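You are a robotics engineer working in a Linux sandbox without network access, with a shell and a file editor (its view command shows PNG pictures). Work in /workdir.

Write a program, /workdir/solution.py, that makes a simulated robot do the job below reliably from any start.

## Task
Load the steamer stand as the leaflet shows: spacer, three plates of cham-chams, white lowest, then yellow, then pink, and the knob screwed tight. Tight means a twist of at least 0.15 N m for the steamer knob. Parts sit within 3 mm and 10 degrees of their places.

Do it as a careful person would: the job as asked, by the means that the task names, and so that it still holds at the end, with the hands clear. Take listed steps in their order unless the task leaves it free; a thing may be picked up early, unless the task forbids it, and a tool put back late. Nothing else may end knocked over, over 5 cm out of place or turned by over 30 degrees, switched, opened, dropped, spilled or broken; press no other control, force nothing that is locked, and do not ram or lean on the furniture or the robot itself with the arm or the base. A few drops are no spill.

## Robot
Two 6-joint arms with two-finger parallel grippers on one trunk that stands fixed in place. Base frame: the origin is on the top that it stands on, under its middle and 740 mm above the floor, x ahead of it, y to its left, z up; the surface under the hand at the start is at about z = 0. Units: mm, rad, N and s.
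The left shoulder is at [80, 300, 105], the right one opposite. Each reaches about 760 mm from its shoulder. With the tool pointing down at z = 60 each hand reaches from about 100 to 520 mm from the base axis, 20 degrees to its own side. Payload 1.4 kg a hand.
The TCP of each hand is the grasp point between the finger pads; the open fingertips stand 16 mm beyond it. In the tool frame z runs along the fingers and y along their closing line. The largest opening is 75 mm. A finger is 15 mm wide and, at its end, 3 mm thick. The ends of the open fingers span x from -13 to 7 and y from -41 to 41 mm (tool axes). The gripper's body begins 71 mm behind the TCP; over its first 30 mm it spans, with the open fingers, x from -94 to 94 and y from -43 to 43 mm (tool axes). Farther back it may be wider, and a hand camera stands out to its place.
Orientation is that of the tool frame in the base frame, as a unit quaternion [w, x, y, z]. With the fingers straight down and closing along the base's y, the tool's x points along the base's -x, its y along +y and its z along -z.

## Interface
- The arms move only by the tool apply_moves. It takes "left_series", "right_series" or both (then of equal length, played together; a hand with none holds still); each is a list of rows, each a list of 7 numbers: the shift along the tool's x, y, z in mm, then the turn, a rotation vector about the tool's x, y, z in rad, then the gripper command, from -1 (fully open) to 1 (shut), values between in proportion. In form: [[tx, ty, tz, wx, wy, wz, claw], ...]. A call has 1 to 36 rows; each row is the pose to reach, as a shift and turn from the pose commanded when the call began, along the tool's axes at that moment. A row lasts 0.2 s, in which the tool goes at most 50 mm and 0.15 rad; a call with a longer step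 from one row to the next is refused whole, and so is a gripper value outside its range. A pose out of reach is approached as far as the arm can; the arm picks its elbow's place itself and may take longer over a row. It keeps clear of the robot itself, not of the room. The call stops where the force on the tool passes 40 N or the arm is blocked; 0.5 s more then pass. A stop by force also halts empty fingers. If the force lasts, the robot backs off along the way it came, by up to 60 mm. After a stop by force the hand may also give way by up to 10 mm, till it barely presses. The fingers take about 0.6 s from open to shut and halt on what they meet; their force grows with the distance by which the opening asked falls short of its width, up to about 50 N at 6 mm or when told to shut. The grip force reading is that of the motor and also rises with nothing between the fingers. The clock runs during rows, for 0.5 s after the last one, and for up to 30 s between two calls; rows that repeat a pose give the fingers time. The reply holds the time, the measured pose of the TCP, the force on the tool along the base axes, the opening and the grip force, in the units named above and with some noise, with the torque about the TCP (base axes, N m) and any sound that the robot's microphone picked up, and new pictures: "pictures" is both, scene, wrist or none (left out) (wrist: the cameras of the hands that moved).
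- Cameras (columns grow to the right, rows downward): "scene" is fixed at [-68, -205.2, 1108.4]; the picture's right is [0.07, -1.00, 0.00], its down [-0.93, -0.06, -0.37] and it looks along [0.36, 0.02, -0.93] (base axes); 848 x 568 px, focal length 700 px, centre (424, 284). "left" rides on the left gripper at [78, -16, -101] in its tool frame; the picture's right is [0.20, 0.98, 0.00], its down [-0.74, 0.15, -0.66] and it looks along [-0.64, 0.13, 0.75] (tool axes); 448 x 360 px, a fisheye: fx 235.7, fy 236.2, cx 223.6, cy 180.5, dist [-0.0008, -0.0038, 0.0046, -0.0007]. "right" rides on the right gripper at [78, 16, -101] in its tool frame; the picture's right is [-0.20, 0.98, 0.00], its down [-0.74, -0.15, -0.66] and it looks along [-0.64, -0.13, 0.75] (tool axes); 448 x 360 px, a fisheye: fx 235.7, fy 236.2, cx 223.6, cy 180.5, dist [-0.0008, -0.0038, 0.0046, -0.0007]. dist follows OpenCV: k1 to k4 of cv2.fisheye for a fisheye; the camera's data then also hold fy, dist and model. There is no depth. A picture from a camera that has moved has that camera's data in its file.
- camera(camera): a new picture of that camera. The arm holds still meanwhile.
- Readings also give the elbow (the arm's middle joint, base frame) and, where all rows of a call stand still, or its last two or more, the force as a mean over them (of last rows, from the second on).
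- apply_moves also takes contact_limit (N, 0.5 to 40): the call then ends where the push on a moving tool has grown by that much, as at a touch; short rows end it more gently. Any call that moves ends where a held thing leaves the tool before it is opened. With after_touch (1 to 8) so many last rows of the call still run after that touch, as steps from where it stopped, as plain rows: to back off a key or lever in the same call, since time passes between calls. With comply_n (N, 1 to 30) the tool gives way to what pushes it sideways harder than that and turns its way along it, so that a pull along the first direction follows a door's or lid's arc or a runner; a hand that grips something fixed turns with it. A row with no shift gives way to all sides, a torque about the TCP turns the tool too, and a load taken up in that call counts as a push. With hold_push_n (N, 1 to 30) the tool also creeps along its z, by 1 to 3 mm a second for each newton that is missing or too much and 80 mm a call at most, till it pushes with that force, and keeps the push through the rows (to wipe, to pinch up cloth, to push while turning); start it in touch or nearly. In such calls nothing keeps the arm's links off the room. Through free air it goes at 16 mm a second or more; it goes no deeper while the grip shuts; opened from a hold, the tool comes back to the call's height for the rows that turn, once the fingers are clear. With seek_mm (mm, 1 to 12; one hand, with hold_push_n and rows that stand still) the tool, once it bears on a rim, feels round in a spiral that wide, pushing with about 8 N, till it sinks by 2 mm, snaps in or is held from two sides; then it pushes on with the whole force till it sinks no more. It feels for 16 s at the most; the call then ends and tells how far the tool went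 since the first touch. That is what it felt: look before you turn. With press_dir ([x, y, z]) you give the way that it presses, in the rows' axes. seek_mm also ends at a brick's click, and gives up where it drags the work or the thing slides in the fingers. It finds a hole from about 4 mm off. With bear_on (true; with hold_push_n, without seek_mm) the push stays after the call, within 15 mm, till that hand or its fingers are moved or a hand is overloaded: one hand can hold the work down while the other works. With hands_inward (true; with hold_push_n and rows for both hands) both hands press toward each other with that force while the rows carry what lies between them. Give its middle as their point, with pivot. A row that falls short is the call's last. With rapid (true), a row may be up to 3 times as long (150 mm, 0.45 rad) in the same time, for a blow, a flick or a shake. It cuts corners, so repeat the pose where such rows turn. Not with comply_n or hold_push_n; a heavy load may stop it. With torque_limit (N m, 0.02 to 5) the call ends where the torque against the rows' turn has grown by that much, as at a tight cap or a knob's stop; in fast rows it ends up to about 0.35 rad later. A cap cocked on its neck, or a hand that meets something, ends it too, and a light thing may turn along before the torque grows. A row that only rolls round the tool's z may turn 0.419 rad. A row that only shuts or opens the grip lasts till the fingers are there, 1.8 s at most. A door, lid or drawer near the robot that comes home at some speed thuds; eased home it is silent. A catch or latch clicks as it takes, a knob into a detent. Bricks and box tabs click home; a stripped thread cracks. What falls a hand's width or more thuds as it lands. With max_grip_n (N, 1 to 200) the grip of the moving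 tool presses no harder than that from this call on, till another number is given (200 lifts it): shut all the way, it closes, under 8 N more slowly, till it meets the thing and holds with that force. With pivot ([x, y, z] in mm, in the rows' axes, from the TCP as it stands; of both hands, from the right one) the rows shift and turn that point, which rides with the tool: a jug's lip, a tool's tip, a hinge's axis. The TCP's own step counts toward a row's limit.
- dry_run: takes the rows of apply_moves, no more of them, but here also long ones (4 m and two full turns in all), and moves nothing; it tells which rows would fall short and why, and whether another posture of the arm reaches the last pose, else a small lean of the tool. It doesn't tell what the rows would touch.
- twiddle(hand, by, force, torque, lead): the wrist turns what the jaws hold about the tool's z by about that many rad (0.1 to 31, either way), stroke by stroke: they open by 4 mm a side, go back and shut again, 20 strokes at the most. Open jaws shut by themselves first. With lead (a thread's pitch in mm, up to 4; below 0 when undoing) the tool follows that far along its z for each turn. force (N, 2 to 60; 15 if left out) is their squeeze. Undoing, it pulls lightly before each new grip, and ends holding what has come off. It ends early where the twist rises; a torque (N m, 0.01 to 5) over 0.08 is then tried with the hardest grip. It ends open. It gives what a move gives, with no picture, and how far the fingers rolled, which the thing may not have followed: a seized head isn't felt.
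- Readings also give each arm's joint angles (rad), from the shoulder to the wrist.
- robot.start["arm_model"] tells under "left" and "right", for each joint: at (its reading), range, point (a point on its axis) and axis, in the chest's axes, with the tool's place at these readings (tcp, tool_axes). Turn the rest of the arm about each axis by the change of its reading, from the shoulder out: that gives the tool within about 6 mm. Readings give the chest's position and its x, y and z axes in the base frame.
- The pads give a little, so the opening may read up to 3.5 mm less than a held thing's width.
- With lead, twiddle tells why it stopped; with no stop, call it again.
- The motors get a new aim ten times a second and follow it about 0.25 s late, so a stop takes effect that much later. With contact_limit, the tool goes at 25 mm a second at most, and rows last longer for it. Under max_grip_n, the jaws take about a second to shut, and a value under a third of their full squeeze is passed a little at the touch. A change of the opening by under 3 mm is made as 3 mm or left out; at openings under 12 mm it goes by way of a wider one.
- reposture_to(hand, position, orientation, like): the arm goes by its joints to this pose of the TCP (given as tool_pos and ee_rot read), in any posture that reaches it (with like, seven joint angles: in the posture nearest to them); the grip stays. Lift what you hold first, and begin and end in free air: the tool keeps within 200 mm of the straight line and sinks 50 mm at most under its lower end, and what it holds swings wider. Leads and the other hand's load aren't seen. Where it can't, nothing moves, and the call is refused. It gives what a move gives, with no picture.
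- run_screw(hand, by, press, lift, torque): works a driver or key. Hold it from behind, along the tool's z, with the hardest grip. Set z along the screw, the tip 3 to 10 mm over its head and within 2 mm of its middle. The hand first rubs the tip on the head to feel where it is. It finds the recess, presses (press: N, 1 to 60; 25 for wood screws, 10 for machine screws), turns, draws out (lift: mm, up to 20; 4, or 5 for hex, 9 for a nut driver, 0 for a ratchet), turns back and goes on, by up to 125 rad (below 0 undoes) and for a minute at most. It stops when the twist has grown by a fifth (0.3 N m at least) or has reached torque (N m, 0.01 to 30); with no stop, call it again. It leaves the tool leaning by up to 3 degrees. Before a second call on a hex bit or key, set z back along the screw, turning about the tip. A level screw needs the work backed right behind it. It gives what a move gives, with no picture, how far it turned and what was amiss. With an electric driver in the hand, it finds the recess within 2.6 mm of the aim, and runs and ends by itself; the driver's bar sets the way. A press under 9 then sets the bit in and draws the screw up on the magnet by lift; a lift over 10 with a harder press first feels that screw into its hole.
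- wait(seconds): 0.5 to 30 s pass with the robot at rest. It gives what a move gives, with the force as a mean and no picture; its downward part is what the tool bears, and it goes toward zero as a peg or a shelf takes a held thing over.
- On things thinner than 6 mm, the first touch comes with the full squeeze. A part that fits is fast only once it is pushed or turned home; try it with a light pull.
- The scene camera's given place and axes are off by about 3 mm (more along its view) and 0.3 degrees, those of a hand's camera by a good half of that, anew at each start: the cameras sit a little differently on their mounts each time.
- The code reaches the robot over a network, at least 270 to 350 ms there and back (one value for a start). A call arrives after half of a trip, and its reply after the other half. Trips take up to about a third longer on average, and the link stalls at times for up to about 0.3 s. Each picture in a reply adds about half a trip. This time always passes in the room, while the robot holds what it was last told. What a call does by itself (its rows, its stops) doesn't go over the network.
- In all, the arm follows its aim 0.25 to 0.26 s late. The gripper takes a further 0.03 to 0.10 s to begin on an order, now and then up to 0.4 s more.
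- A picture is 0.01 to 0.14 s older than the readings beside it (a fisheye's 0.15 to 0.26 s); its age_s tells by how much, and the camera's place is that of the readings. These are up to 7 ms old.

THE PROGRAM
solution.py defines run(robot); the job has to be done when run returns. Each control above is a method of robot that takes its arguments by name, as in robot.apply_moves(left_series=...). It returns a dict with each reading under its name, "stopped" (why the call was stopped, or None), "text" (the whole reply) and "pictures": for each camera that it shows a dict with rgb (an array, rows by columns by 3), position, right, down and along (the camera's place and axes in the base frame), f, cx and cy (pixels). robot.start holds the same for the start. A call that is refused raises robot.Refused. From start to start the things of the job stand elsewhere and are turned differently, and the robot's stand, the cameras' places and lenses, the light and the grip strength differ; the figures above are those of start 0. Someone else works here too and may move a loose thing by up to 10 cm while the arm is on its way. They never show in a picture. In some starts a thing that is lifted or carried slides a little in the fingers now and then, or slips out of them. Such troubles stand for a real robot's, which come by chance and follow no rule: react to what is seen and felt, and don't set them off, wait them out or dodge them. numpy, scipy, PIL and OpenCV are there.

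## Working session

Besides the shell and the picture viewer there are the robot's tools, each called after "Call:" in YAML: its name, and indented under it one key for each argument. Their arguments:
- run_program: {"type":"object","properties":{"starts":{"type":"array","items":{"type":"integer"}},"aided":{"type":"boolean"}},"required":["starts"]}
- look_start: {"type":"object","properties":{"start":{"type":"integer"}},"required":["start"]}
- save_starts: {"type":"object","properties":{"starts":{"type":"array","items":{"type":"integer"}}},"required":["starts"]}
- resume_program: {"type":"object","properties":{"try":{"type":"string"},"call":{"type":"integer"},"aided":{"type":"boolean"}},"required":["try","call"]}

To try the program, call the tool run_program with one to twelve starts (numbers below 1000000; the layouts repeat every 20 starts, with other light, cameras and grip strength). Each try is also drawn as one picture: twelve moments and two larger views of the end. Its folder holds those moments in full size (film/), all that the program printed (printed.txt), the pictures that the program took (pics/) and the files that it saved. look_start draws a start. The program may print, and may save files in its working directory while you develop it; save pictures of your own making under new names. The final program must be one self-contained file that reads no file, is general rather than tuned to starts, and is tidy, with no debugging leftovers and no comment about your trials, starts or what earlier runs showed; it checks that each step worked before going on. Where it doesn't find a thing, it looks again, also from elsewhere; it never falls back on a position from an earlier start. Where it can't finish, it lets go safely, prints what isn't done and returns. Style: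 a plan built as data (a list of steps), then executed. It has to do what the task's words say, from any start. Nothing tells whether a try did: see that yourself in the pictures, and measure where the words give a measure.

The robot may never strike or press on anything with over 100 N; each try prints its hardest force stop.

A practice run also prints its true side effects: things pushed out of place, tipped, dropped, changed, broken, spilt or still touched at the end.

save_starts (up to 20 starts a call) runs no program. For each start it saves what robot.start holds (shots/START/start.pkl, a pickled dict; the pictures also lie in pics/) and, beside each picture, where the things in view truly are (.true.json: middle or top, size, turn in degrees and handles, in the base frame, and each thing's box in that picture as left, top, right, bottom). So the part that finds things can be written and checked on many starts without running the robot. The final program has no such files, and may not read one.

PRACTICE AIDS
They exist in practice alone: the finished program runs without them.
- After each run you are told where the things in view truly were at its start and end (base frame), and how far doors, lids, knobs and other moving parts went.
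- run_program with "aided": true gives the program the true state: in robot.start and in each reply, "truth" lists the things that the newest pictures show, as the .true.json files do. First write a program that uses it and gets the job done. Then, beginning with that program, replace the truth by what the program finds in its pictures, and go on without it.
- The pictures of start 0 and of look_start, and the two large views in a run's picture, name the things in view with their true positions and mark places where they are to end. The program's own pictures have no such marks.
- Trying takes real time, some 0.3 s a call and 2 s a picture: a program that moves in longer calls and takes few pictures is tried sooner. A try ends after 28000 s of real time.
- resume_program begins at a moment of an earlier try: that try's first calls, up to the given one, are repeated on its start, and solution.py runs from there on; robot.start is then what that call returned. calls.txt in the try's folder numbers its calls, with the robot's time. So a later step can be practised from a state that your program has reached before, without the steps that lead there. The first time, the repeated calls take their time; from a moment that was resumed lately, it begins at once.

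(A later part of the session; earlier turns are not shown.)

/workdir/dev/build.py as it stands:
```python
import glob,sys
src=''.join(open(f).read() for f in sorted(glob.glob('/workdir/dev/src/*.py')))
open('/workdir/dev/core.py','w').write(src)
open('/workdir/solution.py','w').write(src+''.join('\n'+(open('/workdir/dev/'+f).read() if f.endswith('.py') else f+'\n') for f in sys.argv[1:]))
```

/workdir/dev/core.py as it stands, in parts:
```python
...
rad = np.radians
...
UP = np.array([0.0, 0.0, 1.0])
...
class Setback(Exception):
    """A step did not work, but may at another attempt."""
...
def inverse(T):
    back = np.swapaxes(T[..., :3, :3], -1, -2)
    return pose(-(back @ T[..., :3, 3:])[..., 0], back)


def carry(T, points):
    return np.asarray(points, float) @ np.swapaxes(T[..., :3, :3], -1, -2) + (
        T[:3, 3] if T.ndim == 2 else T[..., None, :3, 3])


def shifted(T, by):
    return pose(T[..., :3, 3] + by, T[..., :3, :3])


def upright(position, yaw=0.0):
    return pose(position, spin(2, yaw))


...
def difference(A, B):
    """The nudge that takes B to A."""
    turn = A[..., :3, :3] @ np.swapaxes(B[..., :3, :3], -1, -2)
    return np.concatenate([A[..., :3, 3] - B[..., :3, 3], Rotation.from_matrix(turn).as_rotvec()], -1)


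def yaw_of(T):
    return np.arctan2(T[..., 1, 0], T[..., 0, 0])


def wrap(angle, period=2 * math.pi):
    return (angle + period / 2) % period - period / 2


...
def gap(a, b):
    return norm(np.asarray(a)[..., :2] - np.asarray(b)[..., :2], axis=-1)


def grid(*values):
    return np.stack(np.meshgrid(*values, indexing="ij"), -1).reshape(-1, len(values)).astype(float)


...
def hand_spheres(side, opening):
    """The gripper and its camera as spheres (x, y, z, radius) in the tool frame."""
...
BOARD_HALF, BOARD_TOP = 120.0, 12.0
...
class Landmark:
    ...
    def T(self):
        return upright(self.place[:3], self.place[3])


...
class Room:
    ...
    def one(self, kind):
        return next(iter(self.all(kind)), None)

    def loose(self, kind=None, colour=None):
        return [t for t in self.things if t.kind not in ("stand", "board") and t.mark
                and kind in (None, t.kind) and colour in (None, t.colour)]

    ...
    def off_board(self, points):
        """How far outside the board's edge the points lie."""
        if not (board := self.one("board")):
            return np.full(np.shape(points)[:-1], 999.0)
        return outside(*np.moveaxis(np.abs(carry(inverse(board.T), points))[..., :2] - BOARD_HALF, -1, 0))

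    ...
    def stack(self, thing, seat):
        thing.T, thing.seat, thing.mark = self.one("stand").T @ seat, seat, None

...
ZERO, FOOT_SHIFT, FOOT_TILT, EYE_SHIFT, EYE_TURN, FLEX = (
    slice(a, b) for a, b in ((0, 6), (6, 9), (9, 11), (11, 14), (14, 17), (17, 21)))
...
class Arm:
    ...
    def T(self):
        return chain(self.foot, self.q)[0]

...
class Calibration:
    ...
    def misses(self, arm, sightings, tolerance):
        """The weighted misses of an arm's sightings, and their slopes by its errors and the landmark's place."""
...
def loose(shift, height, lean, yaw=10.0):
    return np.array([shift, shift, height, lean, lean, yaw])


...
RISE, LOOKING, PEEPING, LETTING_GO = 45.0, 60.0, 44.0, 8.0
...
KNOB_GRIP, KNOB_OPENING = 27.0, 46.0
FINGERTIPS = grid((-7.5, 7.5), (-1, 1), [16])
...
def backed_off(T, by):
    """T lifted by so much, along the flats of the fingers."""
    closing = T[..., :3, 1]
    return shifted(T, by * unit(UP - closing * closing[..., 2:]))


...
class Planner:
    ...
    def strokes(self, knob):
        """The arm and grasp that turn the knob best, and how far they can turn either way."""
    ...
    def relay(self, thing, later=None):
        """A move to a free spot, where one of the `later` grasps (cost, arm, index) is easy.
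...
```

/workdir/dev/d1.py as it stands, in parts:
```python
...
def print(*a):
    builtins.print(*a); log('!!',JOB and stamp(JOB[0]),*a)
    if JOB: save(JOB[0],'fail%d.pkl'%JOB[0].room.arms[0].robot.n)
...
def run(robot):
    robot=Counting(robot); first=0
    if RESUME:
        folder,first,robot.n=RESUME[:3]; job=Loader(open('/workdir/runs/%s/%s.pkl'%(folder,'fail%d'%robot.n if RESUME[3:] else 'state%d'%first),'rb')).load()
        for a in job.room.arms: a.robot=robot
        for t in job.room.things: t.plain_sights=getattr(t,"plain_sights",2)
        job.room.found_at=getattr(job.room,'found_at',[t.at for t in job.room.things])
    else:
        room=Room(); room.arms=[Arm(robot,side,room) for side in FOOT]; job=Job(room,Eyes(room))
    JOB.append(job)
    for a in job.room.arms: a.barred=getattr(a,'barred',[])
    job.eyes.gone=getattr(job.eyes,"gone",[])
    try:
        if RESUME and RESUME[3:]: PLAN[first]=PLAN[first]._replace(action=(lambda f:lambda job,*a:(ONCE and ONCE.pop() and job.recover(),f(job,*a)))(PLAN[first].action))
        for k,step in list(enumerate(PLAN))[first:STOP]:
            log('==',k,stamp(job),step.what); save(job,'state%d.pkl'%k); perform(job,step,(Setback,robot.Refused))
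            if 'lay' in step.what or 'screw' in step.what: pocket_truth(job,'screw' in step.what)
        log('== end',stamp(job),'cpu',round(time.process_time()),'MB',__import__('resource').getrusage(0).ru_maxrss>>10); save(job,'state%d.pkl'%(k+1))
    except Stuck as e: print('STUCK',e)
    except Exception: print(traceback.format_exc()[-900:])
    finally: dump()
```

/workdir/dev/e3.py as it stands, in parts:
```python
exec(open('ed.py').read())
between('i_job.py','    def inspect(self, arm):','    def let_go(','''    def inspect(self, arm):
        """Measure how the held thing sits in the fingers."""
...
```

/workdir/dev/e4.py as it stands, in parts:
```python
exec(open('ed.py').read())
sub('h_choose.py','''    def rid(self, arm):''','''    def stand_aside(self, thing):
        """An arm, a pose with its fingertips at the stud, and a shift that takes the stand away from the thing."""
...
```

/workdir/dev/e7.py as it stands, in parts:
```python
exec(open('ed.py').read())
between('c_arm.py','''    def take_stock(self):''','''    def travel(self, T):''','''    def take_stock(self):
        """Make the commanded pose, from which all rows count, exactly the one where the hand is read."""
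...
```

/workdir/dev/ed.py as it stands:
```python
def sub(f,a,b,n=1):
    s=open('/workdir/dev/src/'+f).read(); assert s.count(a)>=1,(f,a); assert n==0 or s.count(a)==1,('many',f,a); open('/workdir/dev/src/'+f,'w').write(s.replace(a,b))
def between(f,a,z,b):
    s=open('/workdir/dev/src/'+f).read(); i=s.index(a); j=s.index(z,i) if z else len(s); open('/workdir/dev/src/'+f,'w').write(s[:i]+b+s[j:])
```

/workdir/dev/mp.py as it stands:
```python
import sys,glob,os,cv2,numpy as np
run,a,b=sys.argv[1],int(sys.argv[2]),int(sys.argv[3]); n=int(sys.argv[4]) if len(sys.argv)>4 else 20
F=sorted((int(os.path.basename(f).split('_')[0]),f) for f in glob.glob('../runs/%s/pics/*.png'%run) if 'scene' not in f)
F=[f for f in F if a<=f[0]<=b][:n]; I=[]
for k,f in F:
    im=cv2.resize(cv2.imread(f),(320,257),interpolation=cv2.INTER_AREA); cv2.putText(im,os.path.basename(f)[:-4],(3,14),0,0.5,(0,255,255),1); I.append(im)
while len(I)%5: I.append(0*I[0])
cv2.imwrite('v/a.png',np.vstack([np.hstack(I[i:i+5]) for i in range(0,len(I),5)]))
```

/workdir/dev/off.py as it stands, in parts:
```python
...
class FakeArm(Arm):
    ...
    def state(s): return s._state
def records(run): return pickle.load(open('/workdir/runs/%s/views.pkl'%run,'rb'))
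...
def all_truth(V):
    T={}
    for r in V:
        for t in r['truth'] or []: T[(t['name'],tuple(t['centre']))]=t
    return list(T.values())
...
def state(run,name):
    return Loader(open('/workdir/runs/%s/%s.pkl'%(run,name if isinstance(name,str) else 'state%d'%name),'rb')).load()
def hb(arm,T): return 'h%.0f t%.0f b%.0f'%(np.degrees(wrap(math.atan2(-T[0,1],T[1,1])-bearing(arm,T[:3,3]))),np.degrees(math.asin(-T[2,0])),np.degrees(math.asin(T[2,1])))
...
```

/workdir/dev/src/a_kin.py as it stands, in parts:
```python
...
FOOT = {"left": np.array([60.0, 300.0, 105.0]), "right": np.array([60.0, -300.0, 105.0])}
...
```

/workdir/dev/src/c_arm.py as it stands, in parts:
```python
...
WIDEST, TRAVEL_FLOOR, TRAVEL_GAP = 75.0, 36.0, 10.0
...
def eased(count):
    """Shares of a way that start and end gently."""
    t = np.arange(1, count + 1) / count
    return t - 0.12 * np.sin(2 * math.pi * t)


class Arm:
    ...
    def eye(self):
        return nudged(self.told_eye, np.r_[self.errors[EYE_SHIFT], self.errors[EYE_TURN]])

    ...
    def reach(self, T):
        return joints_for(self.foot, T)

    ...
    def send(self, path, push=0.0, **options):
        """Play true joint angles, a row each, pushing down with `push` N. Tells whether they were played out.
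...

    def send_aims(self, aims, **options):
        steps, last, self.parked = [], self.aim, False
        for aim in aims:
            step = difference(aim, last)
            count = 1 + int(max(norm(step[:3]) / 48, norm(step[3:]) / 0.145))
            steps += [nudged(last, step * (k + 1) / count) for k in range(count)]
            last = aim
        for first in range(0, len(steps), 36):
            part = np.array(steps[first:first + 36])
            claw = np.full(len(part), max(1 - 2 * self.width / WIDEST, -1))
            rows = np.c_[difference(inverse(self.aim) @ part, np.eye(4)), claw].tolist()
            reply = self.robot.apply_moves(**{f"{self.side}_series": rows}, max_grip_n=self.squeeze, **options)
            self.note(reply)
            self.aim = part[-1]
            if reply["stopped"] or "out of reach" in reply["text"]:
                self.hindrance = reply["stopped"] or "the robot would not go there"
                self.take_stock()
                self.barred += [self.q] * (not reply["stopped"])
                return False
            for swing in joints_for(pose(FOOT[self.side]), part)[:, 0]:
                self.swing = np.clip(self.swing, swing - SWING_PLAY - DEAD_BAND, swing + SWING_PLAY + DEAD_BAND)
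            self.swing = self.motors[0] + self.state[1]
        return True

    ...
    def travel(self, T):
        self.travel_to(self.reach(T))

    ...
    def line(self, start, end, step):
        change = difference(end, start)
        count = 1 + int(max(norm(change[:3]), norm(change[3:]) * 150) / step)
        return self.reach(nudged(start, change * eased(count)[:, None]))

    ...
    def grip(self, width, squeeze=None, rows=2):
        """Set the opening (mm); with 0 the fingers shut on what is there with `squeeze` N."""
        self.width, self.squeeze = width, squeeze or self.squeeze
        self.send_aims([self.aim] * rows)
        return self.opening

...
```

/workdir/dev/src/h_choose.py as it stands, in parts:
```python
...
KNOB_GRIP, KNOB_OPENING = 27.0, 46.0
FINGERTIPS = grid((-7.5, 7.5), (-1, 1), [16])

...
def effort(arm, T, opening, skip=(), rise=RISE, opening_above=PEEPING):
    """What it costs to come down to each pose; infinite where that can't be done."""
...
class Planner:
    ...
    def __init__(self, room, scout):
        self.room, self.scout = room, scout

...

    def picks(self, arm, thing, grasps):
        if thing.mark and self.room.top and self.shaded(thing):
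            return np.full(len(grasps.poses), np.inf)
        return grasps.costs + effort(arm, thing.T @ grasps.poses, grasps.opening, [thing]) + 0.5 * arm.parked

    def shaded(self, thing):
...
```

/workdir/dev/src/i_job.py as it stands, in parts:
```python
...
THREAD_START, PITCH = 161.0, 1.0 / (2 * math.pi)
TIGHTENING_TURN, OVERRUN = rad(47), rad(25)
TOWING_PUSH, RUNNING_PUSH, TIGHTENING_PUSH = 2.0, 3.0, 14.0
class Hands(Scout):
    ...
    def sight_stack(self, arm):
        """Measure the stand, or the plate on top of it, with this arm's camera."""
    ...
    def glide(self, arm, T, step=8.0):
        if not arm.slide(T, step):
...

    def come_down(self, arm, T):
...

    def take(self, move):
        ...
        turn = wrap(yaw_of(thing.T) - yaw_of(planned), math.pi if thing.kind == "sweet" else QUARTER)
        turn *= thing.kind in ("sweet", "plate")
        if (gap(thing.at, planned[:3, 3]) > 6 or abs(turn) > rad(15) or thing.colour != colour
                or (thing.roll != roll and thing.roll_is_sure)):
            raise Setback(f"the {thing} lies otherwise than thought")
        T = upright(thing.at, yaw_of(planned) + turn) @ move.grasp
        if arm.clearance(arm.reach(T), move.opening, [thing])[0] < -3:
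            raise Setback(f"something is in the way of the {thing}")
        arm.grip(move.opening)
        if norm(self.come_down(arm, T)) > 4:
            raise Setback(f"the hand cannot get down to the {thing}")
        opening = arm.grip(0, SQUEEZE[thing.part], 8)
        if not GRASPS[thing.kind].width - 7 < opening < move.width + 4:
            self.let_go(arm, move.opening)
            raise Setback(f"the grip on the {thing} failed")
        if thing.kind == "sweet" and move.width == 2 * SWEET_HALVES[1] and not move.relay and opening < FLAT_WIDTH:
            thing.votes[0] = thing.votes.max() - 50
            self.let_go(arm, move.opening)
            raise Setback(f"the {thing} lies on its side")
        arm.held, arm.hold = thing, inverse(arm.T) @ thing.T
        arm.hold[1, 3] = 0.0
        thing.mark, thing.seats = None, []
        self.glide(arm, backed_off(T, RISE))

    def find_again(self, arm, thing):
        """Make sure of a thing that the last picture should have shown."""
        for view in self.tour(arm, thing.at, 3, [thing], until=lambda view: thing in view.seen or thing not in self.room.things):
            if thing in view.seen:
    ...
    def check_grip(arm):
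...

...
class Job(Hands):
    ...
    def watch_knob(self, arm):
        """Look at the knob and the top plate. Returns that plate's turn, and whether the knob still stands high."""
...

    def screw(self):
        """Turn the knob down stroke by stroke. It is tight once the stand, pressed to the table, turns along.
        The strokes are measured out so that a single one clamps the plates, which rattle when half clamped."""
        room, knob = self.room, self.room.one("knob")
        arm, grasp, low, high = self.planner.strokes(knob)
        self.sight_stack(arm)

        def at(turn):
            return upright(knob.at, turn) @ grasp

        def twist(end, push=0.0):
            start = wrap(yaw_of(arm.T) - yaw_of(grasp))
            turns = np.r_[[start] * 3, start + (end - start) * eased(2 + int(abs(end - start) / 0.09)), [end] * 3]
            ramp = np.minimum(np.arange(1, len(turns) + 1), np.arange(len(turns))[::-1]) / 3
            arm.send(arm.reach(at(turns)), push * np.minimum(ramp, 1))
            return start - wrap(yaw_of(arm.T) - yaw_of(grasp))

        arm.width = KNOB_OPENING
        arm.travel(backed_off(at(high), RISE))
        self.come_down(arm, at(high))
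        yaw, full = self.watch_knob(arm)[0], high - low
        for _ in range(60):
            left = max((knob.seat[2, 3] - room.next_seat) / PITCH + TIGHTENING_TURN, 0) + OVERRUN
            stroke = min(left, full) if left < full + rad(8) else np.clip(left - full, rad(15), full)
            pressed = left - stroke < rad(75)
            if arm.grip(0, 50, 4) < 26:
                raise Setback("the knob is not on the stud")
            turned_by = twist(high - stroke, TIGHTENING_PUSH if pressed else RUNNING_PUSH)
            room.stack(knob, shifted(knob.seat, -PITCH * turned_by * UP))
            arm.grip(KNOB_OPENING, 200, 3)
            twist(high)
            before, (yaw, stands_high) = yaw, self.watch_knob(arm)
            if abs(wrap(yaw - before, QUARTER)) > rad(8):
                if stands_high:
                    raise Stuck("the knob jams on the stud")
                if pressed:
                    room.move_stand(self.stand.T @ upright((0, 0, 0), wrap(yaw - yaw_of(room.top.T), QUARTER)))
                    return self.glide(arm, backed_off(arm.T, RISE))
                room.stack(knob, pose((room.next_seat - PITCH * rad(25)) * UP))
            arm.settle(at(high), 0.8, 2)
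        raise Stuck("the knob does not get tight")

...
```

```bash
cd /workdir/dev; cp -r src src_bak13
python3 - <<'EOF'
exec(open('ed.py').read())
sub('c_arm.py','''    def send_aims(self, aims, **options):
        steps, last, self.parked = [], self.aim, False''','''    def send_aims(self, aims, release=None, **options):
        """Command these poses. With `release`, the fingers open that wide in the last rows."""
        steps, last, self.parked = [], self.aim, False''')
sub('c_arm.py','''        for first in range(0, len(steps), 36):
            part = np.array(steps[first:first + 36])
            claw = np.full(len(part), max(1 - 2 * self.width / WIDEST, -1))
            rows = np.c_[difference(inverse(self.aim) @ part, np.eye(4)), claw].tolist()''','''        widths = np.full(len(steps), float(self.width))
        widths[-3:] = self.width = release or self.width
        claws = np.maximum(1 - 2 * widths / WIDEST, -1)
        for first in range(0, len(steps), 36):
            part = np.array(steps[first:first + 36])
            rows = np.c_[difference(inverse(self.aim) @ part, np.eye(4)), claws[first:first + 36]].tolist()''')
between('i_job.py','    def screw(self):','            before, (yaw, stands_high)','''    def screw(self):
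        """Turn the knob down stroke by stroke. It is tight once the stand, pressed to the table, turns along.
        Plates rattle while they are being clamped, the more so when out of line. So they get time to settle,
        and the strokes are measured out so that a single brisk one clamps them."""
        room, knob = self.room, self.room.one("knob")
        arm, grasp, low, high = self.planner.strokes(knob)
        self.sight_stack(arm)

        def at(turn):
            return upright(knob.at, turn) @ grasp

        def turn_now():
            return wrap(yaw_of(arm.T) - yaw_of(grasp))

        def twist(end, push=0.0):
            start = turn_now()
            turns = np.r_[[start] * 3, start + (end - start) * eased(2 + int(abs(end - start) / 0.09)), [end] * 3]
            ramp = np.minimum(np.arange(1, len(turns) + 1), np.arange(len(turns))[::-1]) / 3
            arm.send(arm.reach(at(turns)), push * np.minimum(ramp, 1))

        def tighten(end):
            turns = np.r_[[turn_now()] * 2, np.arange(turn_now(), end, -0.125), [end] * 5]
            ramp = np.interp(np.arange(len(turns)), (-1, 2, len(turns) - 5, len(turns) - 3), (0, 1, 1, 0))
            arm.send(arm.reach(at(turns)), TIGHTENING_PUSH * ramp, release=KNOB_OPENING)

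        arm.width = KNOB_OPENING
        arm.travel(backed_off(at(high), RISE))
        self.come_down(arm, at(high))
        yaw, full = self.watch_knob(arm)[0], high - low
        for _ in range(60):
            left = max((knob.seat[2, 3] - room.next_seat) / PITCH + TIGHTENING_TURN, 0) + OVERRUN
            stroke = min(left, full) if left < full + rad(8) else np.clip(left - full, rad(15), full)
            pressed = left - stroke < rad(75)
            if arm.grip(0, 50, 4 if pressed else SETTLING_ROWS) < 26:
                raise Setback("the knob is not on the stud")
            start = turn_now()
            if pressed:
                tighten(high - stroke)
            else:
                twist(high - stroke, RUNNING_PUSH)
            room.stack(knob, shifted(knob.seat, PITCH * (turn_now() - start) * UP))
            arm.grip(KNOB_OPENING, 200, 3)
            twist(high)
''')
sub('i_job.py','TIGHTENING_TURN, OVERRUN = rad(47), rad(25)','TIGHTENING_TURN, OVERRUN, SETTLING_ROWS = rad(47), rad(25), 54')
EOF
cat ed.py; sed -n '/def screw/,/def clear_hands/p' src/i_job.py | tail -32; grep -v confirm ../runs/057_start29/log.txt | sed -n '/== 6/,$p' | head -40; cat ../runs/057_start29/printed.txt
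```

```text
def sub(f,a,b,n=1):
    s=open('/workdir/dev/src/'+f).read(); assert s.count(a)>=1,(f,a); assert n==0 or s.count(a)==1,('many',f,a); open('/workdir/dev/src/'+f,'w').write(s.replace(a,b))
def between(f,a,z,b):
    s=open('/workdir/dev/src/'+f).read(); i=s.index(a); j=s.index(z,i) if z else len(s); open('/workdir/dev/src/'+f,'w').write(s[:i]+b+s[j:])
            arm.send(arm.reach(at(turns)), TIGHTENING_PUSH * ramp, release=KNOB_OPENING)

        arm.width = KNOB_OPENING
        arm.travel(backed_off(at(high), RISE))
        self.come_down(arm, at(high))
        yaw, full = self.watch_knob(arm)[0], high - low
        for _ in range(60):
            left = max((knob.seat[2, 3] - room.next_seat) / PITCH + TIGHTENING_TURN, 0) + OVERRUN
            stroke = min(left, full) if left < full + rad(8) else np.clip(left - full, rad(15), full)
            pressed = left - stroke < rad(75)
            if arm.grip(0, 50, 4 if pressed else SETTLING_ROWS) < 26:
                raise Setback("the knob is not on the stud")
            start = turn_now()
            if pressed:
                tighten(high - stroke)
            else:
                twist(high - stroke, RUNNING_PUSH)
            room.stack(knob, shifted(knob.seat, PITCH * (turn_now() - start) * UP))
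            arm.grip(KNOB_OPENING, 200, 3)
            twist(high)
            before, (yaw, stands_high) = yaw, self.watch_knob(arm)
            if abs(wrap(yaw - before, QUARTER)) > rad(8):
                if stands_high:
                    raise Stuck("the knob jams on the stud")
                if pressed:
                    room.move_stand(self.stand.T @ upright((0, 0, 0), wrap(yaw - yaw_of(room.top.T), QUARTER)))
                    return self.glide(arm, backed_off(arm.T, RISE))
                room.stack(knob, pose((room.next_seat - PITCH * rad(25)) * UP))
            arm.settle(at(high), 0.8, 2)
        raise Stuck("the knob does not get tight")

    def clear_hands(self):
clear the space round the stand: the hand cannot get down to the yellow cham-cham
clear the space round the stand: the hand cannot get down to the yellow cham-cham
clear the space round the stand: the hand cannot get down to the yellow cham-cham
clear the space round the stand: the hand cannot get down to the yellow cham-cham
clear the space round the stand: the hand cannot get down to the yellow cham-cham
clear the space round the stand: the hand cannot get down to the yellow cham-cham
clear the space round the stand: the hand cannot get down to the yellow cham-cham
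clear the space round the stand: the hand cannot get down to the yellow cham-cham
clear the space round the stand: the hand cannot get down to the yellow cham-cham
clear the space round the stand: the hand cannot get down to the yellow cham-cham
STUCK too many setbacks
```

```bash
cd /workdir/dev; grep -v confirm ../runs/057_start29/log.txt | sed -n '/== 2/,$p' | head -24; cat > t136.py <<'EOF'
exec(open('off.py').read())
import glob
f=sorted(glob.glob('../runs/057_start29/fail*.pkl'))[1]; job=state('057_start29',f.split('/')[-1][:-4]); room=job.room
R=records('057_start29'); T=R[-1]['truth']
b=room.one('board'); print('board',b.at,np.degrees(yaw_of(b.T)))
for t in all_truth(R):
    if 'board' in t['name'] or gap(t['centre'],(345,87,0))<110: print(t['name'],t['centre'],t['yaw'],t.get('tilt'),t['size'])
y=min(room.loose('sweet'),key=lambda t:gap(t.at,(345,87,0))); print(y,y.at,np.degrees(yaw_of(y.T)),y.askew,room.off_board(carry(y.T,[(-23,0,0),(0,0,0),(23,0,0)])))
m=job.planner.relay(y); P=y.T@m.grasp; print(hb(m.arm,P),m.width,m.opening,m.cost,P[:3,3])
tips=carry(P,FINGERTIPS*(1,m.opening/2+1.5,1)); print(tips,room.off_board(tips))
print(m.arm.T[:3,3],m.arm.reply[m.arm.side+'_wrist_force'])
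print(hand_spheres('left',34).round(1))
EOF
python3 t136.py
```

```text
== 2 [110 v37 t321] clear the space round the stand
[110 v37 t321] take left yellow cham-cham askew at [345.  87.  12.] [0. 0. 0. 0.] h67 t-8 b0 -> [338.  26.  22.] h104 t-8 b0 w24 cost 0.3 RELAY
   down [ 0.5  0.8 -4. ]
!! [121 v38 t340] clear the space round the stand: the hand cannot get down to the yellow cham-cham
[125 v38 t345] take left yellow cham-cham askew at [345.  87.  12.] [0. 0. 0. 0.] h67 t-8 b0 -> [338.  26.  22.] h104 t-8 b0 w24 cost 0.3 RELAY
   down [ 0.6 -0.1 -4.3]
!! [138 v39 t363] clear the space round the stand: the hand cannot get down to the yellow cham-cham
[143 v39 t369] take left yellow cham-cham askew at [345.  87.  12.] [0. 0. 0. 0.] h67 t-8 b0 -> [338.  26.  22.] h104 t-8 b0 w24 cost 0.3 RELAY
   down [-0.6  0.3 -4.4]
!! [156 v40 t386] clear the space round the stand: the hand cannot get down to the yellow cham-cham
[160 v40 t391] take left yellow cham-cham askew at [345.  87.  12.] [0. 0. 0. 0.] h67 t-8 b0 -> [338.  26.  22.] h104 t-8 b0 w24 cost 0.3 RELAY
   down [ 0.1  0.8 -4.3]
!! [173 v41 t409] clear the space round the stand: the hand cannot get down to the yellow cham-cham
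[177 v41 t414] take left yellow cham-cham askew at [345.  87.  12.] [0. 0. 0. 0.] h67 t-8 b0 -> [338.  26.  22.] h104 t-8 b0 w24 cost 0.3 RELAY
   down [-0.1  0.5 -4.4]
!! [190 v42 t431] clear the space round the stand: the hand cannot get down to the yellow cham-cham
[194 v42 t436] take left yellow cham-cham askew at [345.  87.  12.] [0. 0. 0. 0.] h67 t-8 b0 -> [338.  26.  22.] h104 t-8 b0 w24 cost 0.3 RELAY
   down [ 1.4  0.7 -4.2]
!! [207 v43 t454] clear the space round the stand: the hand cannot get down to the yellow cham-cham
[212 v43 t460] take left yellow cham-cham askew at [345.  87.  12.] [0. 0. 0. 0.] h67 t-8 b0 -> [338.  26.  22.] h104 t-8 b0 w24 cost 0.3 RELAY
   down [-0.3  0.6 -4.3]
!! [225 v44 t478] clear the space round the stand: the hand cannot get down to the yellow cham-cham
[230 v44 t484] take left yellow cham-cham askew at [345.  87.  12.] [0. 0. 0. 0.] h67 t-8 b0 -> [338.  26.  22.] h104 t-8 b0 w24 cost 0.3 RELAY
   down [-0.   0.1 -4.2]
board [363. -54.   0.] -3.5
yellow cham-cham [236.0, 91.0, 10.0] 19.0 0 [46.0, 24.0, 20.0]
yellow cham-cham [345.0, 87.0, 10.0] 31.0 0 [46.0, 24.0, 20.0]
yellow cham-cham [345.    87.2   12.12] 30.238321370383034 True [ 7.06 19.84 32.61]
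h67 t-8 b0 24 34 0.2736019001818148 [345.78  87.66  23.6 ]
[[359.59  74.29   6.72]
 [340.96 106.26   6.72]
 [346.76  66.81   8.8 ]
 [328.13  98.78   8.8 ]] [ 7.85 38.62 -0.4  30.37]
[345.19  87.73  27.92] [-0.1, 1.1, 4.4]
[[  -5.9   18.6   14.5    1.5]
 [  -5.9  -18.6   14.5    1.5]
 [  -1.9   18.6   14.5    1.5]
 [  -1.9  -18.6   14.5    1.5]
 [   2.    18.6   14.5    1.5]
 [   2.   -18.6   14.5    1.5]
 [   6.    18.6   14.5    1.5]
 [   6.   -18.6   14.5    1.5]
 [ -10.4   19.    10.5    2. ]
 [ -10.4  -19.    10.5    2. ]
 [  -6.4   19.    10.5    2. ]
 [  -6.4  -19.    10.5    2. ]
 [  -2.4   19.    10.5    2. ]
 [  -2.4  -19.    10.5    2. ]
 [   1.6   19.    10.5    2. ]
 [   1.6  -19.    10.5    2. ]
 [   5.6   19.    10.5    2. ]
 [   5.6  -19.    10.5    2. ]
 [ -16.2   19.4    5.5    2.4]
 [ -16.2  -19.4    5.5    2.4]
 [ -11.9   19.4    5.5    2.4]
 [ -11.9  -19.4    5.5    2.4]
 [  -7.7   19.4    5.5    2.4]
 [  -7.7  -19.4    5.5    2.4]
 [  -3.4   19.4    5.5    2.4]
 [  -3.4  -19.4    5.5    2.4]
 [   0.8   19.4    5.5    2.4]
 [   0.8  -19.4    5.5    2.4]
 [   5.    19.4    5.5    2.4]
 [   5.   -19.4    5.5    2.4]
 [ -22.4   20.     0.     3.4]
 [ -22.4  -20.     0.     3.4]
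 [ -17.    20.     0.     3.4]
 [ -17.   -20.     0.     3.4]
 [ -11.7   20.     0.     3.4]
 [ -11.7  -20.     0.     3.4]
 [  -6.3   20.     0.     3.4]
 [  -6.3  -20.     0.     3.4]
 [  -0.9   20.     0.     3.4]
 [  -0.9  -20.     0.     3.4]
 [   4.5   20.     0.     3.4]
 [   4.5  -20.     0.     3.4]
 [ -30.9   21.3   -8.     5.4]
 [ -30.9  -21.3   -8.     5.4]
 [ -24.1   21.3   -8.     5.4]
 [ -24.1  -21.3   -8.     5.4]
 [ -17.3   21.3   -8.     5.4]
 [ -17.3  -21.3   -8.     5.4]
 [ -10.4   21.3   -8.     5.4]
 [ -10.4  -21.3   -8.     5.4]
 [  -3.6   21.3   -8.     5.4]
 [  -3.6  -21.3   -8.     5.4]
 [   3.2   21.3   -8.     5.4]
 [   3.2  -21.3   -8.     5.4]
 [ -40.3   23.8  -18.     8.9]
 [ -40.3  -23.8  -18.     8.9]
 [ -30.1   23.8  -18.     8.9]
 [ -30.1  -23.8  -18.     8.9]
 [ -19.8   23.8  -18.     8.9]
 [ -19.8  -23.8  -18.     8.9]
 [  -9.6   23.8  -18.     8.9]
 [  -9.6  -23.8  -18.     8.9]
 [   0.7   23.8  -18.     8.9]
 [   0.7  -23.8  -18.     8.9]
 [ -51.6   26.9  -30.    13. ]
 [ -51.6  -26.9  -30.    13. ]
 [ -35.2   26.9  -30.    13. ]
 [ -35.2  -26.9  -30.    13. ]
 [ -18.8   26.9  -30.    13. ]
 [ -18.8  -26.9  -30.    13. ]
 [  -2.4   26.9  -30.    13. ]
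 [  -2.4  -26.9  -30.    13. ]
 [ -62.8   30.   -42.    17. ]
 [ -62.8  -30.   -42.    17. ]
 [ -43.7   30.   -42.    17. ]
 [ -43.7  -30.   -42.    17. ]
 [ -24.6   30.   -42.    17. ]
 [ -24.6  -30.   -42.    17. ]
 [  -5.5   30.   -42.    17. ]
 [  -5.5  -30.   -42.    17. ]
 [ -78.   -28.   -72.    21. ]
 [ -78.     0.   -72.    21. ]
 [ -78.    28.   -72.    21. ]
 [ -55.   -28.   -72.    21. ]
 [ -55.     0.   -72.    21. ]
 [ -55.    28.   -72.    21. ]
 [ -31.   -28.   -72.    21. ]
 [ -31.     0.   -72.    21. ]
 [ -31.    28.   -72.    21. ]
 [  -8.   -28.   -72.    21. ]
 [  -8.     0.   -72.    21. ]
 [  -8.    28.   -72.    21. ]
 [ -44.     0.  -105.    37. ]
 [ -44.     0.  -135.    37. ]
 [ -44.     0.  -166.    37. ]
 [   0.    -5.7 -113.    13. ]
 [  15.    -7.7 -113.    13. ]
 [  30.    -9.6 -113.    13. ]
 [  45.   -11.6 -113.    13. ]
 [  60.   -13.5 -113.    13. ]
 [  85.   -17.  -109.    23. ]]
```

```bash
cd /workdir/dev; python3 - <<'EOF'
exec(open('ed.py').read())
sub('h_choose.py','''        return grasps.costs + effort(arm, thing.T @ grasps.poses, grasps.opening, [thing]) + 0.5 * arm.parked
''','''        T = thing.T @ grasps.poses
        tips = carry(T, FINGERTIPS * (1, grasps.opening / 2 + 2, 1))
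        on_the_board = np.minimum(BOARD_TOP + 1 - tips[..., 2], 3 - self.room.off_board(tips)).max(-1).clip(0)
        alike = sum(3 * (gap(T[:, :3, 3], miss[:3, 3]) < 18) * (np.abs(T[:, :3, 1] @ miss[:3, 1]) > 0.95)
                    * (1 + (T[:, :3, 2] @ miss[:3, 2] > 0.97)) for miss in self.misses)
        return grasps.costs + effort(arm, T, grasps.opening, [thing]) + 2 * on_the_board + alike + 0.5 * arm.parked
''')
sub('h_choose.py','''    def picks(self, arm, thing, grasps):
''','''    def picks(self, arm, thing, grasps):
        """The cost of each grasp. It counts against one if it meets the board's edge or is like one that missed."""
''')
sub('h_choose.py','self.room, self.scout = room, scout','self.room, self.scout, self.misses = room, scout, []')
sub('h_choose.py','FINGERTIPS = grid((-7.5, 7.5), (-1, 1), [16])','FINGERTIPS = grid((-7.5, -2.5, 2.5, 7.5), (-1, 1), [16])')
sub('i_job.py','''        arm.grip(move.opening)
        if norm''','''        self.planner.misses.append(T)
        arm.grip(move.opening)
        if norm''')
sub('i_job.py','''        self.glide(arm, backed_off(T, RISE))

    def find_again''','''        self.glide(arm, backed_off(T, RISE))
        self.check_grip(arm)
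        self.planner.misses.pop()

    def find_again''')
s=open('off.py').read()
s+='''
_state=state
def state(run,name):
    job=_state(run,name); job.planner.misses=getattr(job.planner,'misses',[]); return job
'''
open('off.py','w').write(s)
s=open('d1.py').read().replace('''    job.eyes.gone=getattr(job.eyes,"gone",[])''','''    job.eyes.gone=getattr(job.eyes,"gone",[]); job.planner.misses=getattr(job.planner,"misses",[])'''); open('d1.py','w').write(s)
EOF
grep -n FINGERTIPS src/*; python3 build.py; python3 t136.py | head -12;  grep -v confirm ../runs/057_start59/log.txt | sed -n '/== 6/,$p' | cut -c1-250 | head -70
```

```text
src/h_choose.py:11:FINGERTIPS = grid((-7.5, -2.5, 2.5, 7.5), (-1, 1), [16])
src/h_choose.py:65:    lowest = carry(T, FINGERTIPS * (1, (width + LETTING_GO) / 2 + 3, 1))[..., 2].min(-1)
src/h_choose.py:146:        tips = carry(T, FINGERTIPS * (1, grasps.opening / 2 + 2, 1))
src/h_choose.py:257:            T = pose(plate.at + 56 * flat(pocket) + POCKET_FLOOR * UP - axes @ (FINGERTIPS[-1] * (1, 0, 1)), axes)
board [363. -54.   0.] -3.5
yellow cham-cham [236.0, 91.0, 10.0] 19.0 0 [46.0, 24.0, 20.0]
yellow cham-cham [345.0, 87.0, 10.0] 31.0 0 [46.0, 24.0, 20.0]
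yellow cham-cham [345.    87.2   12.12] 30.238321370383034 True [ 7.06 19.84 32.61]
h66 t-24 b-8 24 34 1.0224563443976955 [346.77  90.16  23.93]
[[357.53  72.38   9.01]
 [339.08 104.03   3.86]
 [353.44  70.32  11.03]
 [334.99 101.98   5.88]
 [349.35  68.27  13.04]
 [330.9   99.92   7.89]
 [345.27  66.21  15.05]
== 6 [318 v78 t817] lay the yellow cham-chams in it
[318 v78 t817] take left yellow cham-cham at [325.  35.  22.] [   0.  -65.  -27. -102.] h-6 t16 b0 -> [436. 376.  88.] h-14 t16 b0 w24 cost 0.2
   down [ 0.4  0.1 -0.2]
   opening 23.8 7.4
   v79 in hand [ 0.  -0.  -0.1 -0.8 -0.6  0.4] 23.8 est [437. 376. 137.] TRUE [437. 376. 137.] y-3 t0
   down [-0.3  0.1  0.2]
[336 v81 t857] take left yellow cham-cham askew at [287. 236.  22.] [  0.  -4. -20. -20.] h81 t-0 b0 -> [286. 182.  22.] h28 t-0 b0 w24 cost 3.4 RELAY
   down [0.1 0.  0.1]
   opening 23.8 7.2
   v82 in hand [-0.   0.1  0.  -0.3 -0.2 -0. ] 23.8 est [287. 181.  69.] TRUE [286. 182.  70.] y0 t0
   down [-0.3 -0.2  0.1]
   v83 put [286.3 182.4  22. ] [ 25.  -2.  -4. -12.] TRUE [285. 182.  22.] y0 t0
[357 v84 t897] take left yellow cham-cham at [286. 182.  22.] [  0. -27. -29. -37.] h27 t16 b0 -> [344. 381.  88.] h-19 t16 b0 w24 cost 0.2
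   down [ 0.3 -0.1 -0.5]
   opening 23.8 7.0
   v85 in hand [-0.2  0.1  0.4  3.6 -1.  -1.3] 23.8 est [344. 382. 135.] TRUE [344. 382. 135.] y-2 t0
   down [0.6 0.1 0.3]
[378 v87 t932] take left yellow cham-cham askew at [500. 209.  13.] [-10. -10.  -5.   0.] h5 t24 b0 -> [442. 182.  22.] h-28 t24 b0 w46 cost 5.9 RELAY
   down [-0.2 -0.1 -0.1]
   opening 45.6 6.8
   v88 in hand [ 0.5  0.  -0.2  1.5 -4.4  0.4] 45.6 est [441. 182.  69.] TRUE [441. 182.  68.] y-133 t90
   down [ 0.  -0.2  0.2]
   v89 put [443.5 179.9  22. ] [-2.  0. -9. -3.] TRUE [442. 182.  24.] y-132 t90
[406 v92 t992] take left yellow cham-cham at [442. 181.  24.] [-39. -25. -34.   0.] h-26 t40 b0 -> [390. 182.  22.] h-114 t-36 b-0 w46 cost 7.7 RELAY
   down [ 0.3 -0.2  0.3]
   opening 45.6 7.1
   v93 in hand [ 0.6  0.1 -0.   1.4 -3.   0.9] 45.6 est [389. 181.  69.] TRUE [389. 183.  69.] y135 t166
   down [0.2 0.  0.3]
   v94 put [388.2 180.6  22. ] [ -5.  -0.   0. -20.] TRUE [388. 182.  22.] y135 t180
[434 v98 t1059] take left yellow cham-cham at [388. 181.  22.] [  0. -17. -20. -35.] h-25 t16 b0 -> [392. 425.  88.] h67 t16 b0 w24 cost 0.3
   down [-0.4  0.1 -0. ]
   opening 23.8 7.0
   v99 in hand [ 0.1  0.1  0.   0.6 -0.7 -0.4] 23.8 est [393. 425. 138.] TRUE [392. 425. 138.] y-93 t180
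   down [0.3 0.4 0. ]
[460 v101 t1108] tow [142. 334.  10.] [ 57. -41.  -0.]
   [466] left hand out of reach, approached as far as the arm can: row 2 (row 2: the arm would meet the robot's body; short by 5.0 mm and 0.0 rad)
   [468] left hand out of reach, approached as far as the arm can: row 1 (row 1: the arm would meet the robot's body; short by 7.0 mm and 0.0 rad)
   down [-2.3  0.7 -6.1]
   [470] left hand out of reach, approached as far as the arm can: row 1 (row 1: the arm would meet the robot's body; short by 4.0 mm and 0.0 rad)
[474 v103 t1136] take left yellow cham-cham at [146. 331.  10.] [0. 0. 0. 0.] h79 t-15 b16 -> [388. 333.  88.] h-98 t-15 b16 w24 cost 4.5
   down [-0.3 -0.4  0.1]
   [482] stopped in row 6 (left hand): the held thing left the tool; the commanded pose is now the measured one
!! [483 v104 t1153] lay the yellow cham-chams in it: the left arm did not get through: stopped in row 6 (left hand): the held thing left the tool; the commanded pose is now the measured one
!! [490 v105 t1164] lay the yellow cham-chams in it: no way to take hold of the yellow cham-cham
!! [496 v106 t1174] lay the yellow cham-chams in it: no way to take hold of the yellow cham-cham
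!! [502 v107 t1184] lay the yellow cham-chams in it: no way to take hold of the yellow cham-cham
!! [508 v108 t1193] lay the yellow cham-chams in it: no way to take hold of the yellow cham-cham
!! [514 v109 t1202] lay the yellow cham-chams in it: no way to take hold of the yellow cham-cham
!! [520 v110 t1210] lay the yellow cham-chams in it: no way to take hold of the yellow cham-cham
!! [526 v111 t1219] lay the yellow cham-chams in it: no way to take hold of the yellow cham-cham
!! [532 v112 t1228] lay the yellow cham-chams in it: no way to take hold of the yellow cham-cham
!! [538 v113 t1237] lay the yellow cham-chams in it: no way to take hold of the yellow cham-cham
!! [538 v113 t1237] STUCK too many setbacks
```

```bash
cd /workdir/dev; cat t126.py; cat src/a_kin.py | sed -n '95,209p'; cat > t137.py <<'EOF'
exec(open('off.py').read())
job=state('057_start59','fail490'); room=job.room; R=records('057_start59')
print([ (t['centre'],t['yaw'],t.get('tilt')) for r in R[101:107] for t in r['truth'] if 'yellow' in t['name'] and t['centre'][0]<200])
job=state('057_start59','fail483'); room=job.room
print([(str(t),t.at.round(),np.degrees(yaw_of(t.T)).round()) for t in room.loose()],FOOT,[a.errors[FOOT_SHIFT] for a in room.arms],[np.degrees(a.errors[ZERO]) for a in room.arms])
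EOF
python3 t137.py; python3 mp.py 057_start59 560 620 10
```

```text
exec(open('off.py').read())
import time
job=state('051_start124',1); room=job.room; P=job.planner
sp=room.one('spacer'); room.things.remove(sp)
def show(m):
    if not m: return None
    return '%s %s -> %s %s w%d cost %.1f turn %.0f'%(m.arm.side,hb(m.arm,m.thing.T@m.grasp),m.goal[:3,3].round(),hb(m.arm,m.goal@m.grasp),m.width,m.cost,np.degrees(np.arccos(m.goal[2,2])))
for kind in ('toppled spacer','toppled knob','upturned knob'):
    for at,yaw in (((242,-138),0),((242,-138),70),((242,-138),130),((242,-138),250),((480,-20),20),((480,-20),110),((383-70,-110),90)):
        t=Thing(kind,upright((*at,0),rad(yaw))); room.put(t,t.T); room.things.append(t); t0=time.time(); m=P.relay(t); print(kind,at,yaw,show(m),'%.1fs'%(time.time()-t0)); room.things.remove(t)
        if kind=='upturned knob' and yaw==70: break
for at,yaw in (((142,-334),72),((127,-308),5),((135,-260),-50),((120,-230),0)):
    t=Thing('sweet',upright((*at,10),rad(yaw)),'yellow'); room.put(t,t.T); room.things.append(t); t0=time.time(); r=P.rake(t); print(at,yaw,r and (r[0].side,hb(r[0],r[1]),r[1][:3,3],r[2]),'%.1fs'%(time.time()-t0),show(P.relay(t))); room.things.remove(t)
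def unit(vectors):
    return vectors / (norm(vectors, axis=-1, keepdims=True) + 1e-12)


def gap(a, b):
    return norm(np.asarray(a)[..., :2] - np.asarray(b)[..., :2], axis=-1)


def grid(*values):
    return np.stack(np.meshgrid(*values, indexing="ij"), -1).reshape(-1, len(values)).astype(float)


def circle(radius, height, count):
    outward = flat(np.arange(count) * 2 * math.pi / count)
    return radius * outward + height * UP, outward


def hand_axes(heading, tilt, bank=0.0):
    """Fingers down, tipped toward `heading` by `tilt`; the closing line dips by `bank`."""
    return spin(2, heading) @ spin(0, bank) @ spin(1, -tilt) @ np.diag([-1.0, 1.0, -1.0])


# ---------------------------------------------------------------- the arm's geometry

FOOT = {"left": np.array([60.0, 300.0, 105.0]), "right": np.array([60.0, -300.0, 105.0])}
LINKS = np.array([[20, 0, 0], [0, 0, 264], [245, 0, 60], [73.9, 0, 0], [0, 0, 0], [166.4, 0, -44]])
AXES = (2, 1, 1, 1, 2, 0)
FLANGE = np.array([[0, 0, 1], [0, 1, 0], [-1, 0, 0]], float)
LOWEST = np.array([-2.5, -1.45, -1.02, -1.5, -1.5, -2.03])
HIGHEST = np.array([2.5, 2.0, 1.40, 1.52, 1.5, 2.03])
ALONG_THE_ARM = np.array([1.5, 1.75, 2, 2.25, 2.5, 2.75, 3, 3.5])


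def chain(foot, q):
    """The tool's pose, and each joint's place and axis."""
    p, R = np.broadcast_to(foot[:3, 3], q.shape[:-1] + (3,)), foot[:3, :3]
    places, axes = [], []
    for k, (axis, link) in enumerate(zip(AXES, LINKS)):
        R = R @ spin(axis, q[..., k])
        places.append(p)
        axes.append(R[..., axis])
        p = p + R @ link
    return pose(p, R @ FLANGE), np.stack(places, -2), np.stack(axes, -2)


def joints_for(foot, T):
    """Joint angles with the elbow up; NaN where the arm is too short."""
    T = inverse(foot) @ T
    wrist = T[..., :3, 3] - LINKS[5, 0] * T[..., :3, 2] + LINKS[5, 2] * T[..., :3, 0]
    swing = np.arctan2(wrist[..., 1], wrist[..., 0])
    M = spin(2, -swing) @ T[..., :3, :3] @ FLANGE.T
    pitch = wrap(np.arctan2(-M[..., 2, 0], M[..., 0, 0]) - QUARTER) + QUARTER
    out = np.hypot(wrist[..., 0], wrist[..., 1]) - LINKS[0, 0] - LINKS[3, 0] * np.cos(pitch)
    high = wrist[..., 2] + LINKS[3, 0] * np.sin(pitch)
    upper, fore, span = LINKS[1, 2], norm(LINKS[2]), np.hypot(out, high)
    span = np.where((span > 30) & (span < upper + fore), span, np.nan)
    shoulder = np.arctan2(out, high) - np.arccos((upper**2 + span**2 - fore**2) / (2 * upper * span))
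    elbow = (math.pi - np.arccos((upper**2 + fore**2 - span**2) / (2 * upper * fore))
             - math.atan2(LINKS[2, 0], LINKS[2, 2]))
    return np.stack([swing, shoulder, elbow, pitch - shoulder - elbow,
                     np.arcsin(np.clip(M[..., 1, 0], -1, 1)), np.arctan2(-M[..., 1, 2], M[..., 1, 1])], -1)


def gravity_torques(q, load):
    """What each joint bears (N m), with `load` kg at the tool."""
    T, places, axes = chain(np.eye(4), q)
    p, x, z = np.moveaxis(places, -2, 0), T[..., :3, 0], T[..., :3, 2]
    weights = [(1, 1.47, (p[1] + p[2]) / 2), (2, 0.98, (p[2] + p[3]) / 2), (3, 0.47, 0.3 * p[3] + 0.7 * p[4]),
               (4, 0.40, p[4] + 15 * z), (5, 0.55, p[4] + 85 * z + 4 * x), (5, np.array(load)[..., None], T[..., :3, 3])]
    return sum(9.81 * mass * levers(centre, places, axes) * (np.arange(6) <= k) for k, mass, centre in weights)


def levers(point, places, axes):
    """The torque at each joint (N m) of one newton that pulls straight down at the point."""
    return np.cross(point[..., None, :] - places, axes)[..., 2] / 1000


def hand_spheres(side, opening):
    """The gripper and its camera as spheres (x, y, z, radius) in the tool frame."""
    spheres, outward = [], -1 if side == "left" else 1
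    for z in (14.5, 10.5, 5.5, 0, -8, -18, -30, -42):
        r = np.interp(z, (-50, -5, 16), (15, 3.5, 1.4))
        back, front = -6 - 1.27 * (16 - z) + 1.3 * r, 7.5 - r
        spare = np.interp(z, (-40, 5), (4, 0))
        for x in np.linspace(back, front, 2 + int((front - back) / max(1.8 * r, 5))):
            spheres += [(x, sign * (opening / 2 + r), z, r + spare) for sign in (1, -1)]
    spheres += [(x, y, -72, 21) for x in (-78, -55, -31, -8) for y in (-28, 0, 28)]
    spheres += [(-44, 0, z, 37) for z in (-105, -135, -166)]
    spheres += [(x, outward * 0.13 * (x + 44), -113, 13) for x in (0, 15, 30, 45, 60)]
    return np.array(spheres + [(85, outward * 17, -109, 23)])


def arm_spheres(foot, q, spheres):
    """The centres and radii of the hand's spheres, then of the arm's and its wrist motor's; also the joints' places."""
    T, places, axes = chain(foot, q)
    k, share = ALONG_THE_ARM.astype(int), ALONG_THE_ARM[:, None] % 1
    links = places[..., k, :] * (1 - share) + places[..., k + 1, :] * share
    motor = places[..., 4:5, :] + 70 * axes[..., 4:5, :]
    return np.concatenate([carry(T, spheres[:, :3]), links, motor], -2), np.r_[spheres[:, 3], [45] * len(k), 42], places


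def outside(across, along):
    """Signed distance from a corner, given the distances from its two sides."""
    return np.hypot(np.maximum(across, 0), np.maximum(along, 0)) + np.minimum(np.maximum(across, along), 0)


def from_segment(points, a, b):
    share = np.clip(((points - a) * (b - a)).sum(-1) / ((b - a)**2).sum(-1), 0, 1)
    return norm(points - a - share[..., None] * (b - a), axis=-1)


def from_foot(points, side):
    """The distance from an arm's post and from the plate that it stands on."""
    x, y, z = np.moveaxis(np.abs(points - FOOT[side] * (1, 1, 0)), -1, 0)
    return np.minimum(outside(np.hypot(x, y) - 45, z - 150), outside(outside(x - 36, y - 100), z - 20))
[([142.0, 334.0, 10.0], -72.0, 0), ([146.0, 331.0, 10.0], -80.0, 0), ([146.0, 331.0, 10.0], -80.0, 0)]
[('plate', array([524., 825.,   0.]), np.float64(18.0)), ('pink cham-cham', array([215., -34.,  10.]), np.float64(-25.0)), ('pink cham-cham', array([223., 181.,  10.]), np.float64(75.0)), ('knob', array([285., 324.,   0.]), np.float64(-0.0)), ('pink cham-cham', array([265., 398.,  10.]), np.float64(16.0)), ('pink cham-cham', array([426.,  96.,  22.]), np.float64(-74.0))] {'left': array([ 60., 300., 105.]), 'right': array([  60., -300.,  105.])} [array([15.6 , -0.43, -4.55]), array([5.21, 3.38, 0.92])] [array([-0.19,  0.03, -0.2 ,  3.83,  1.07, -2.99]), array([ 0.37, -0.32, -0.07,  1.09, -1.02, -2.65])]
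```

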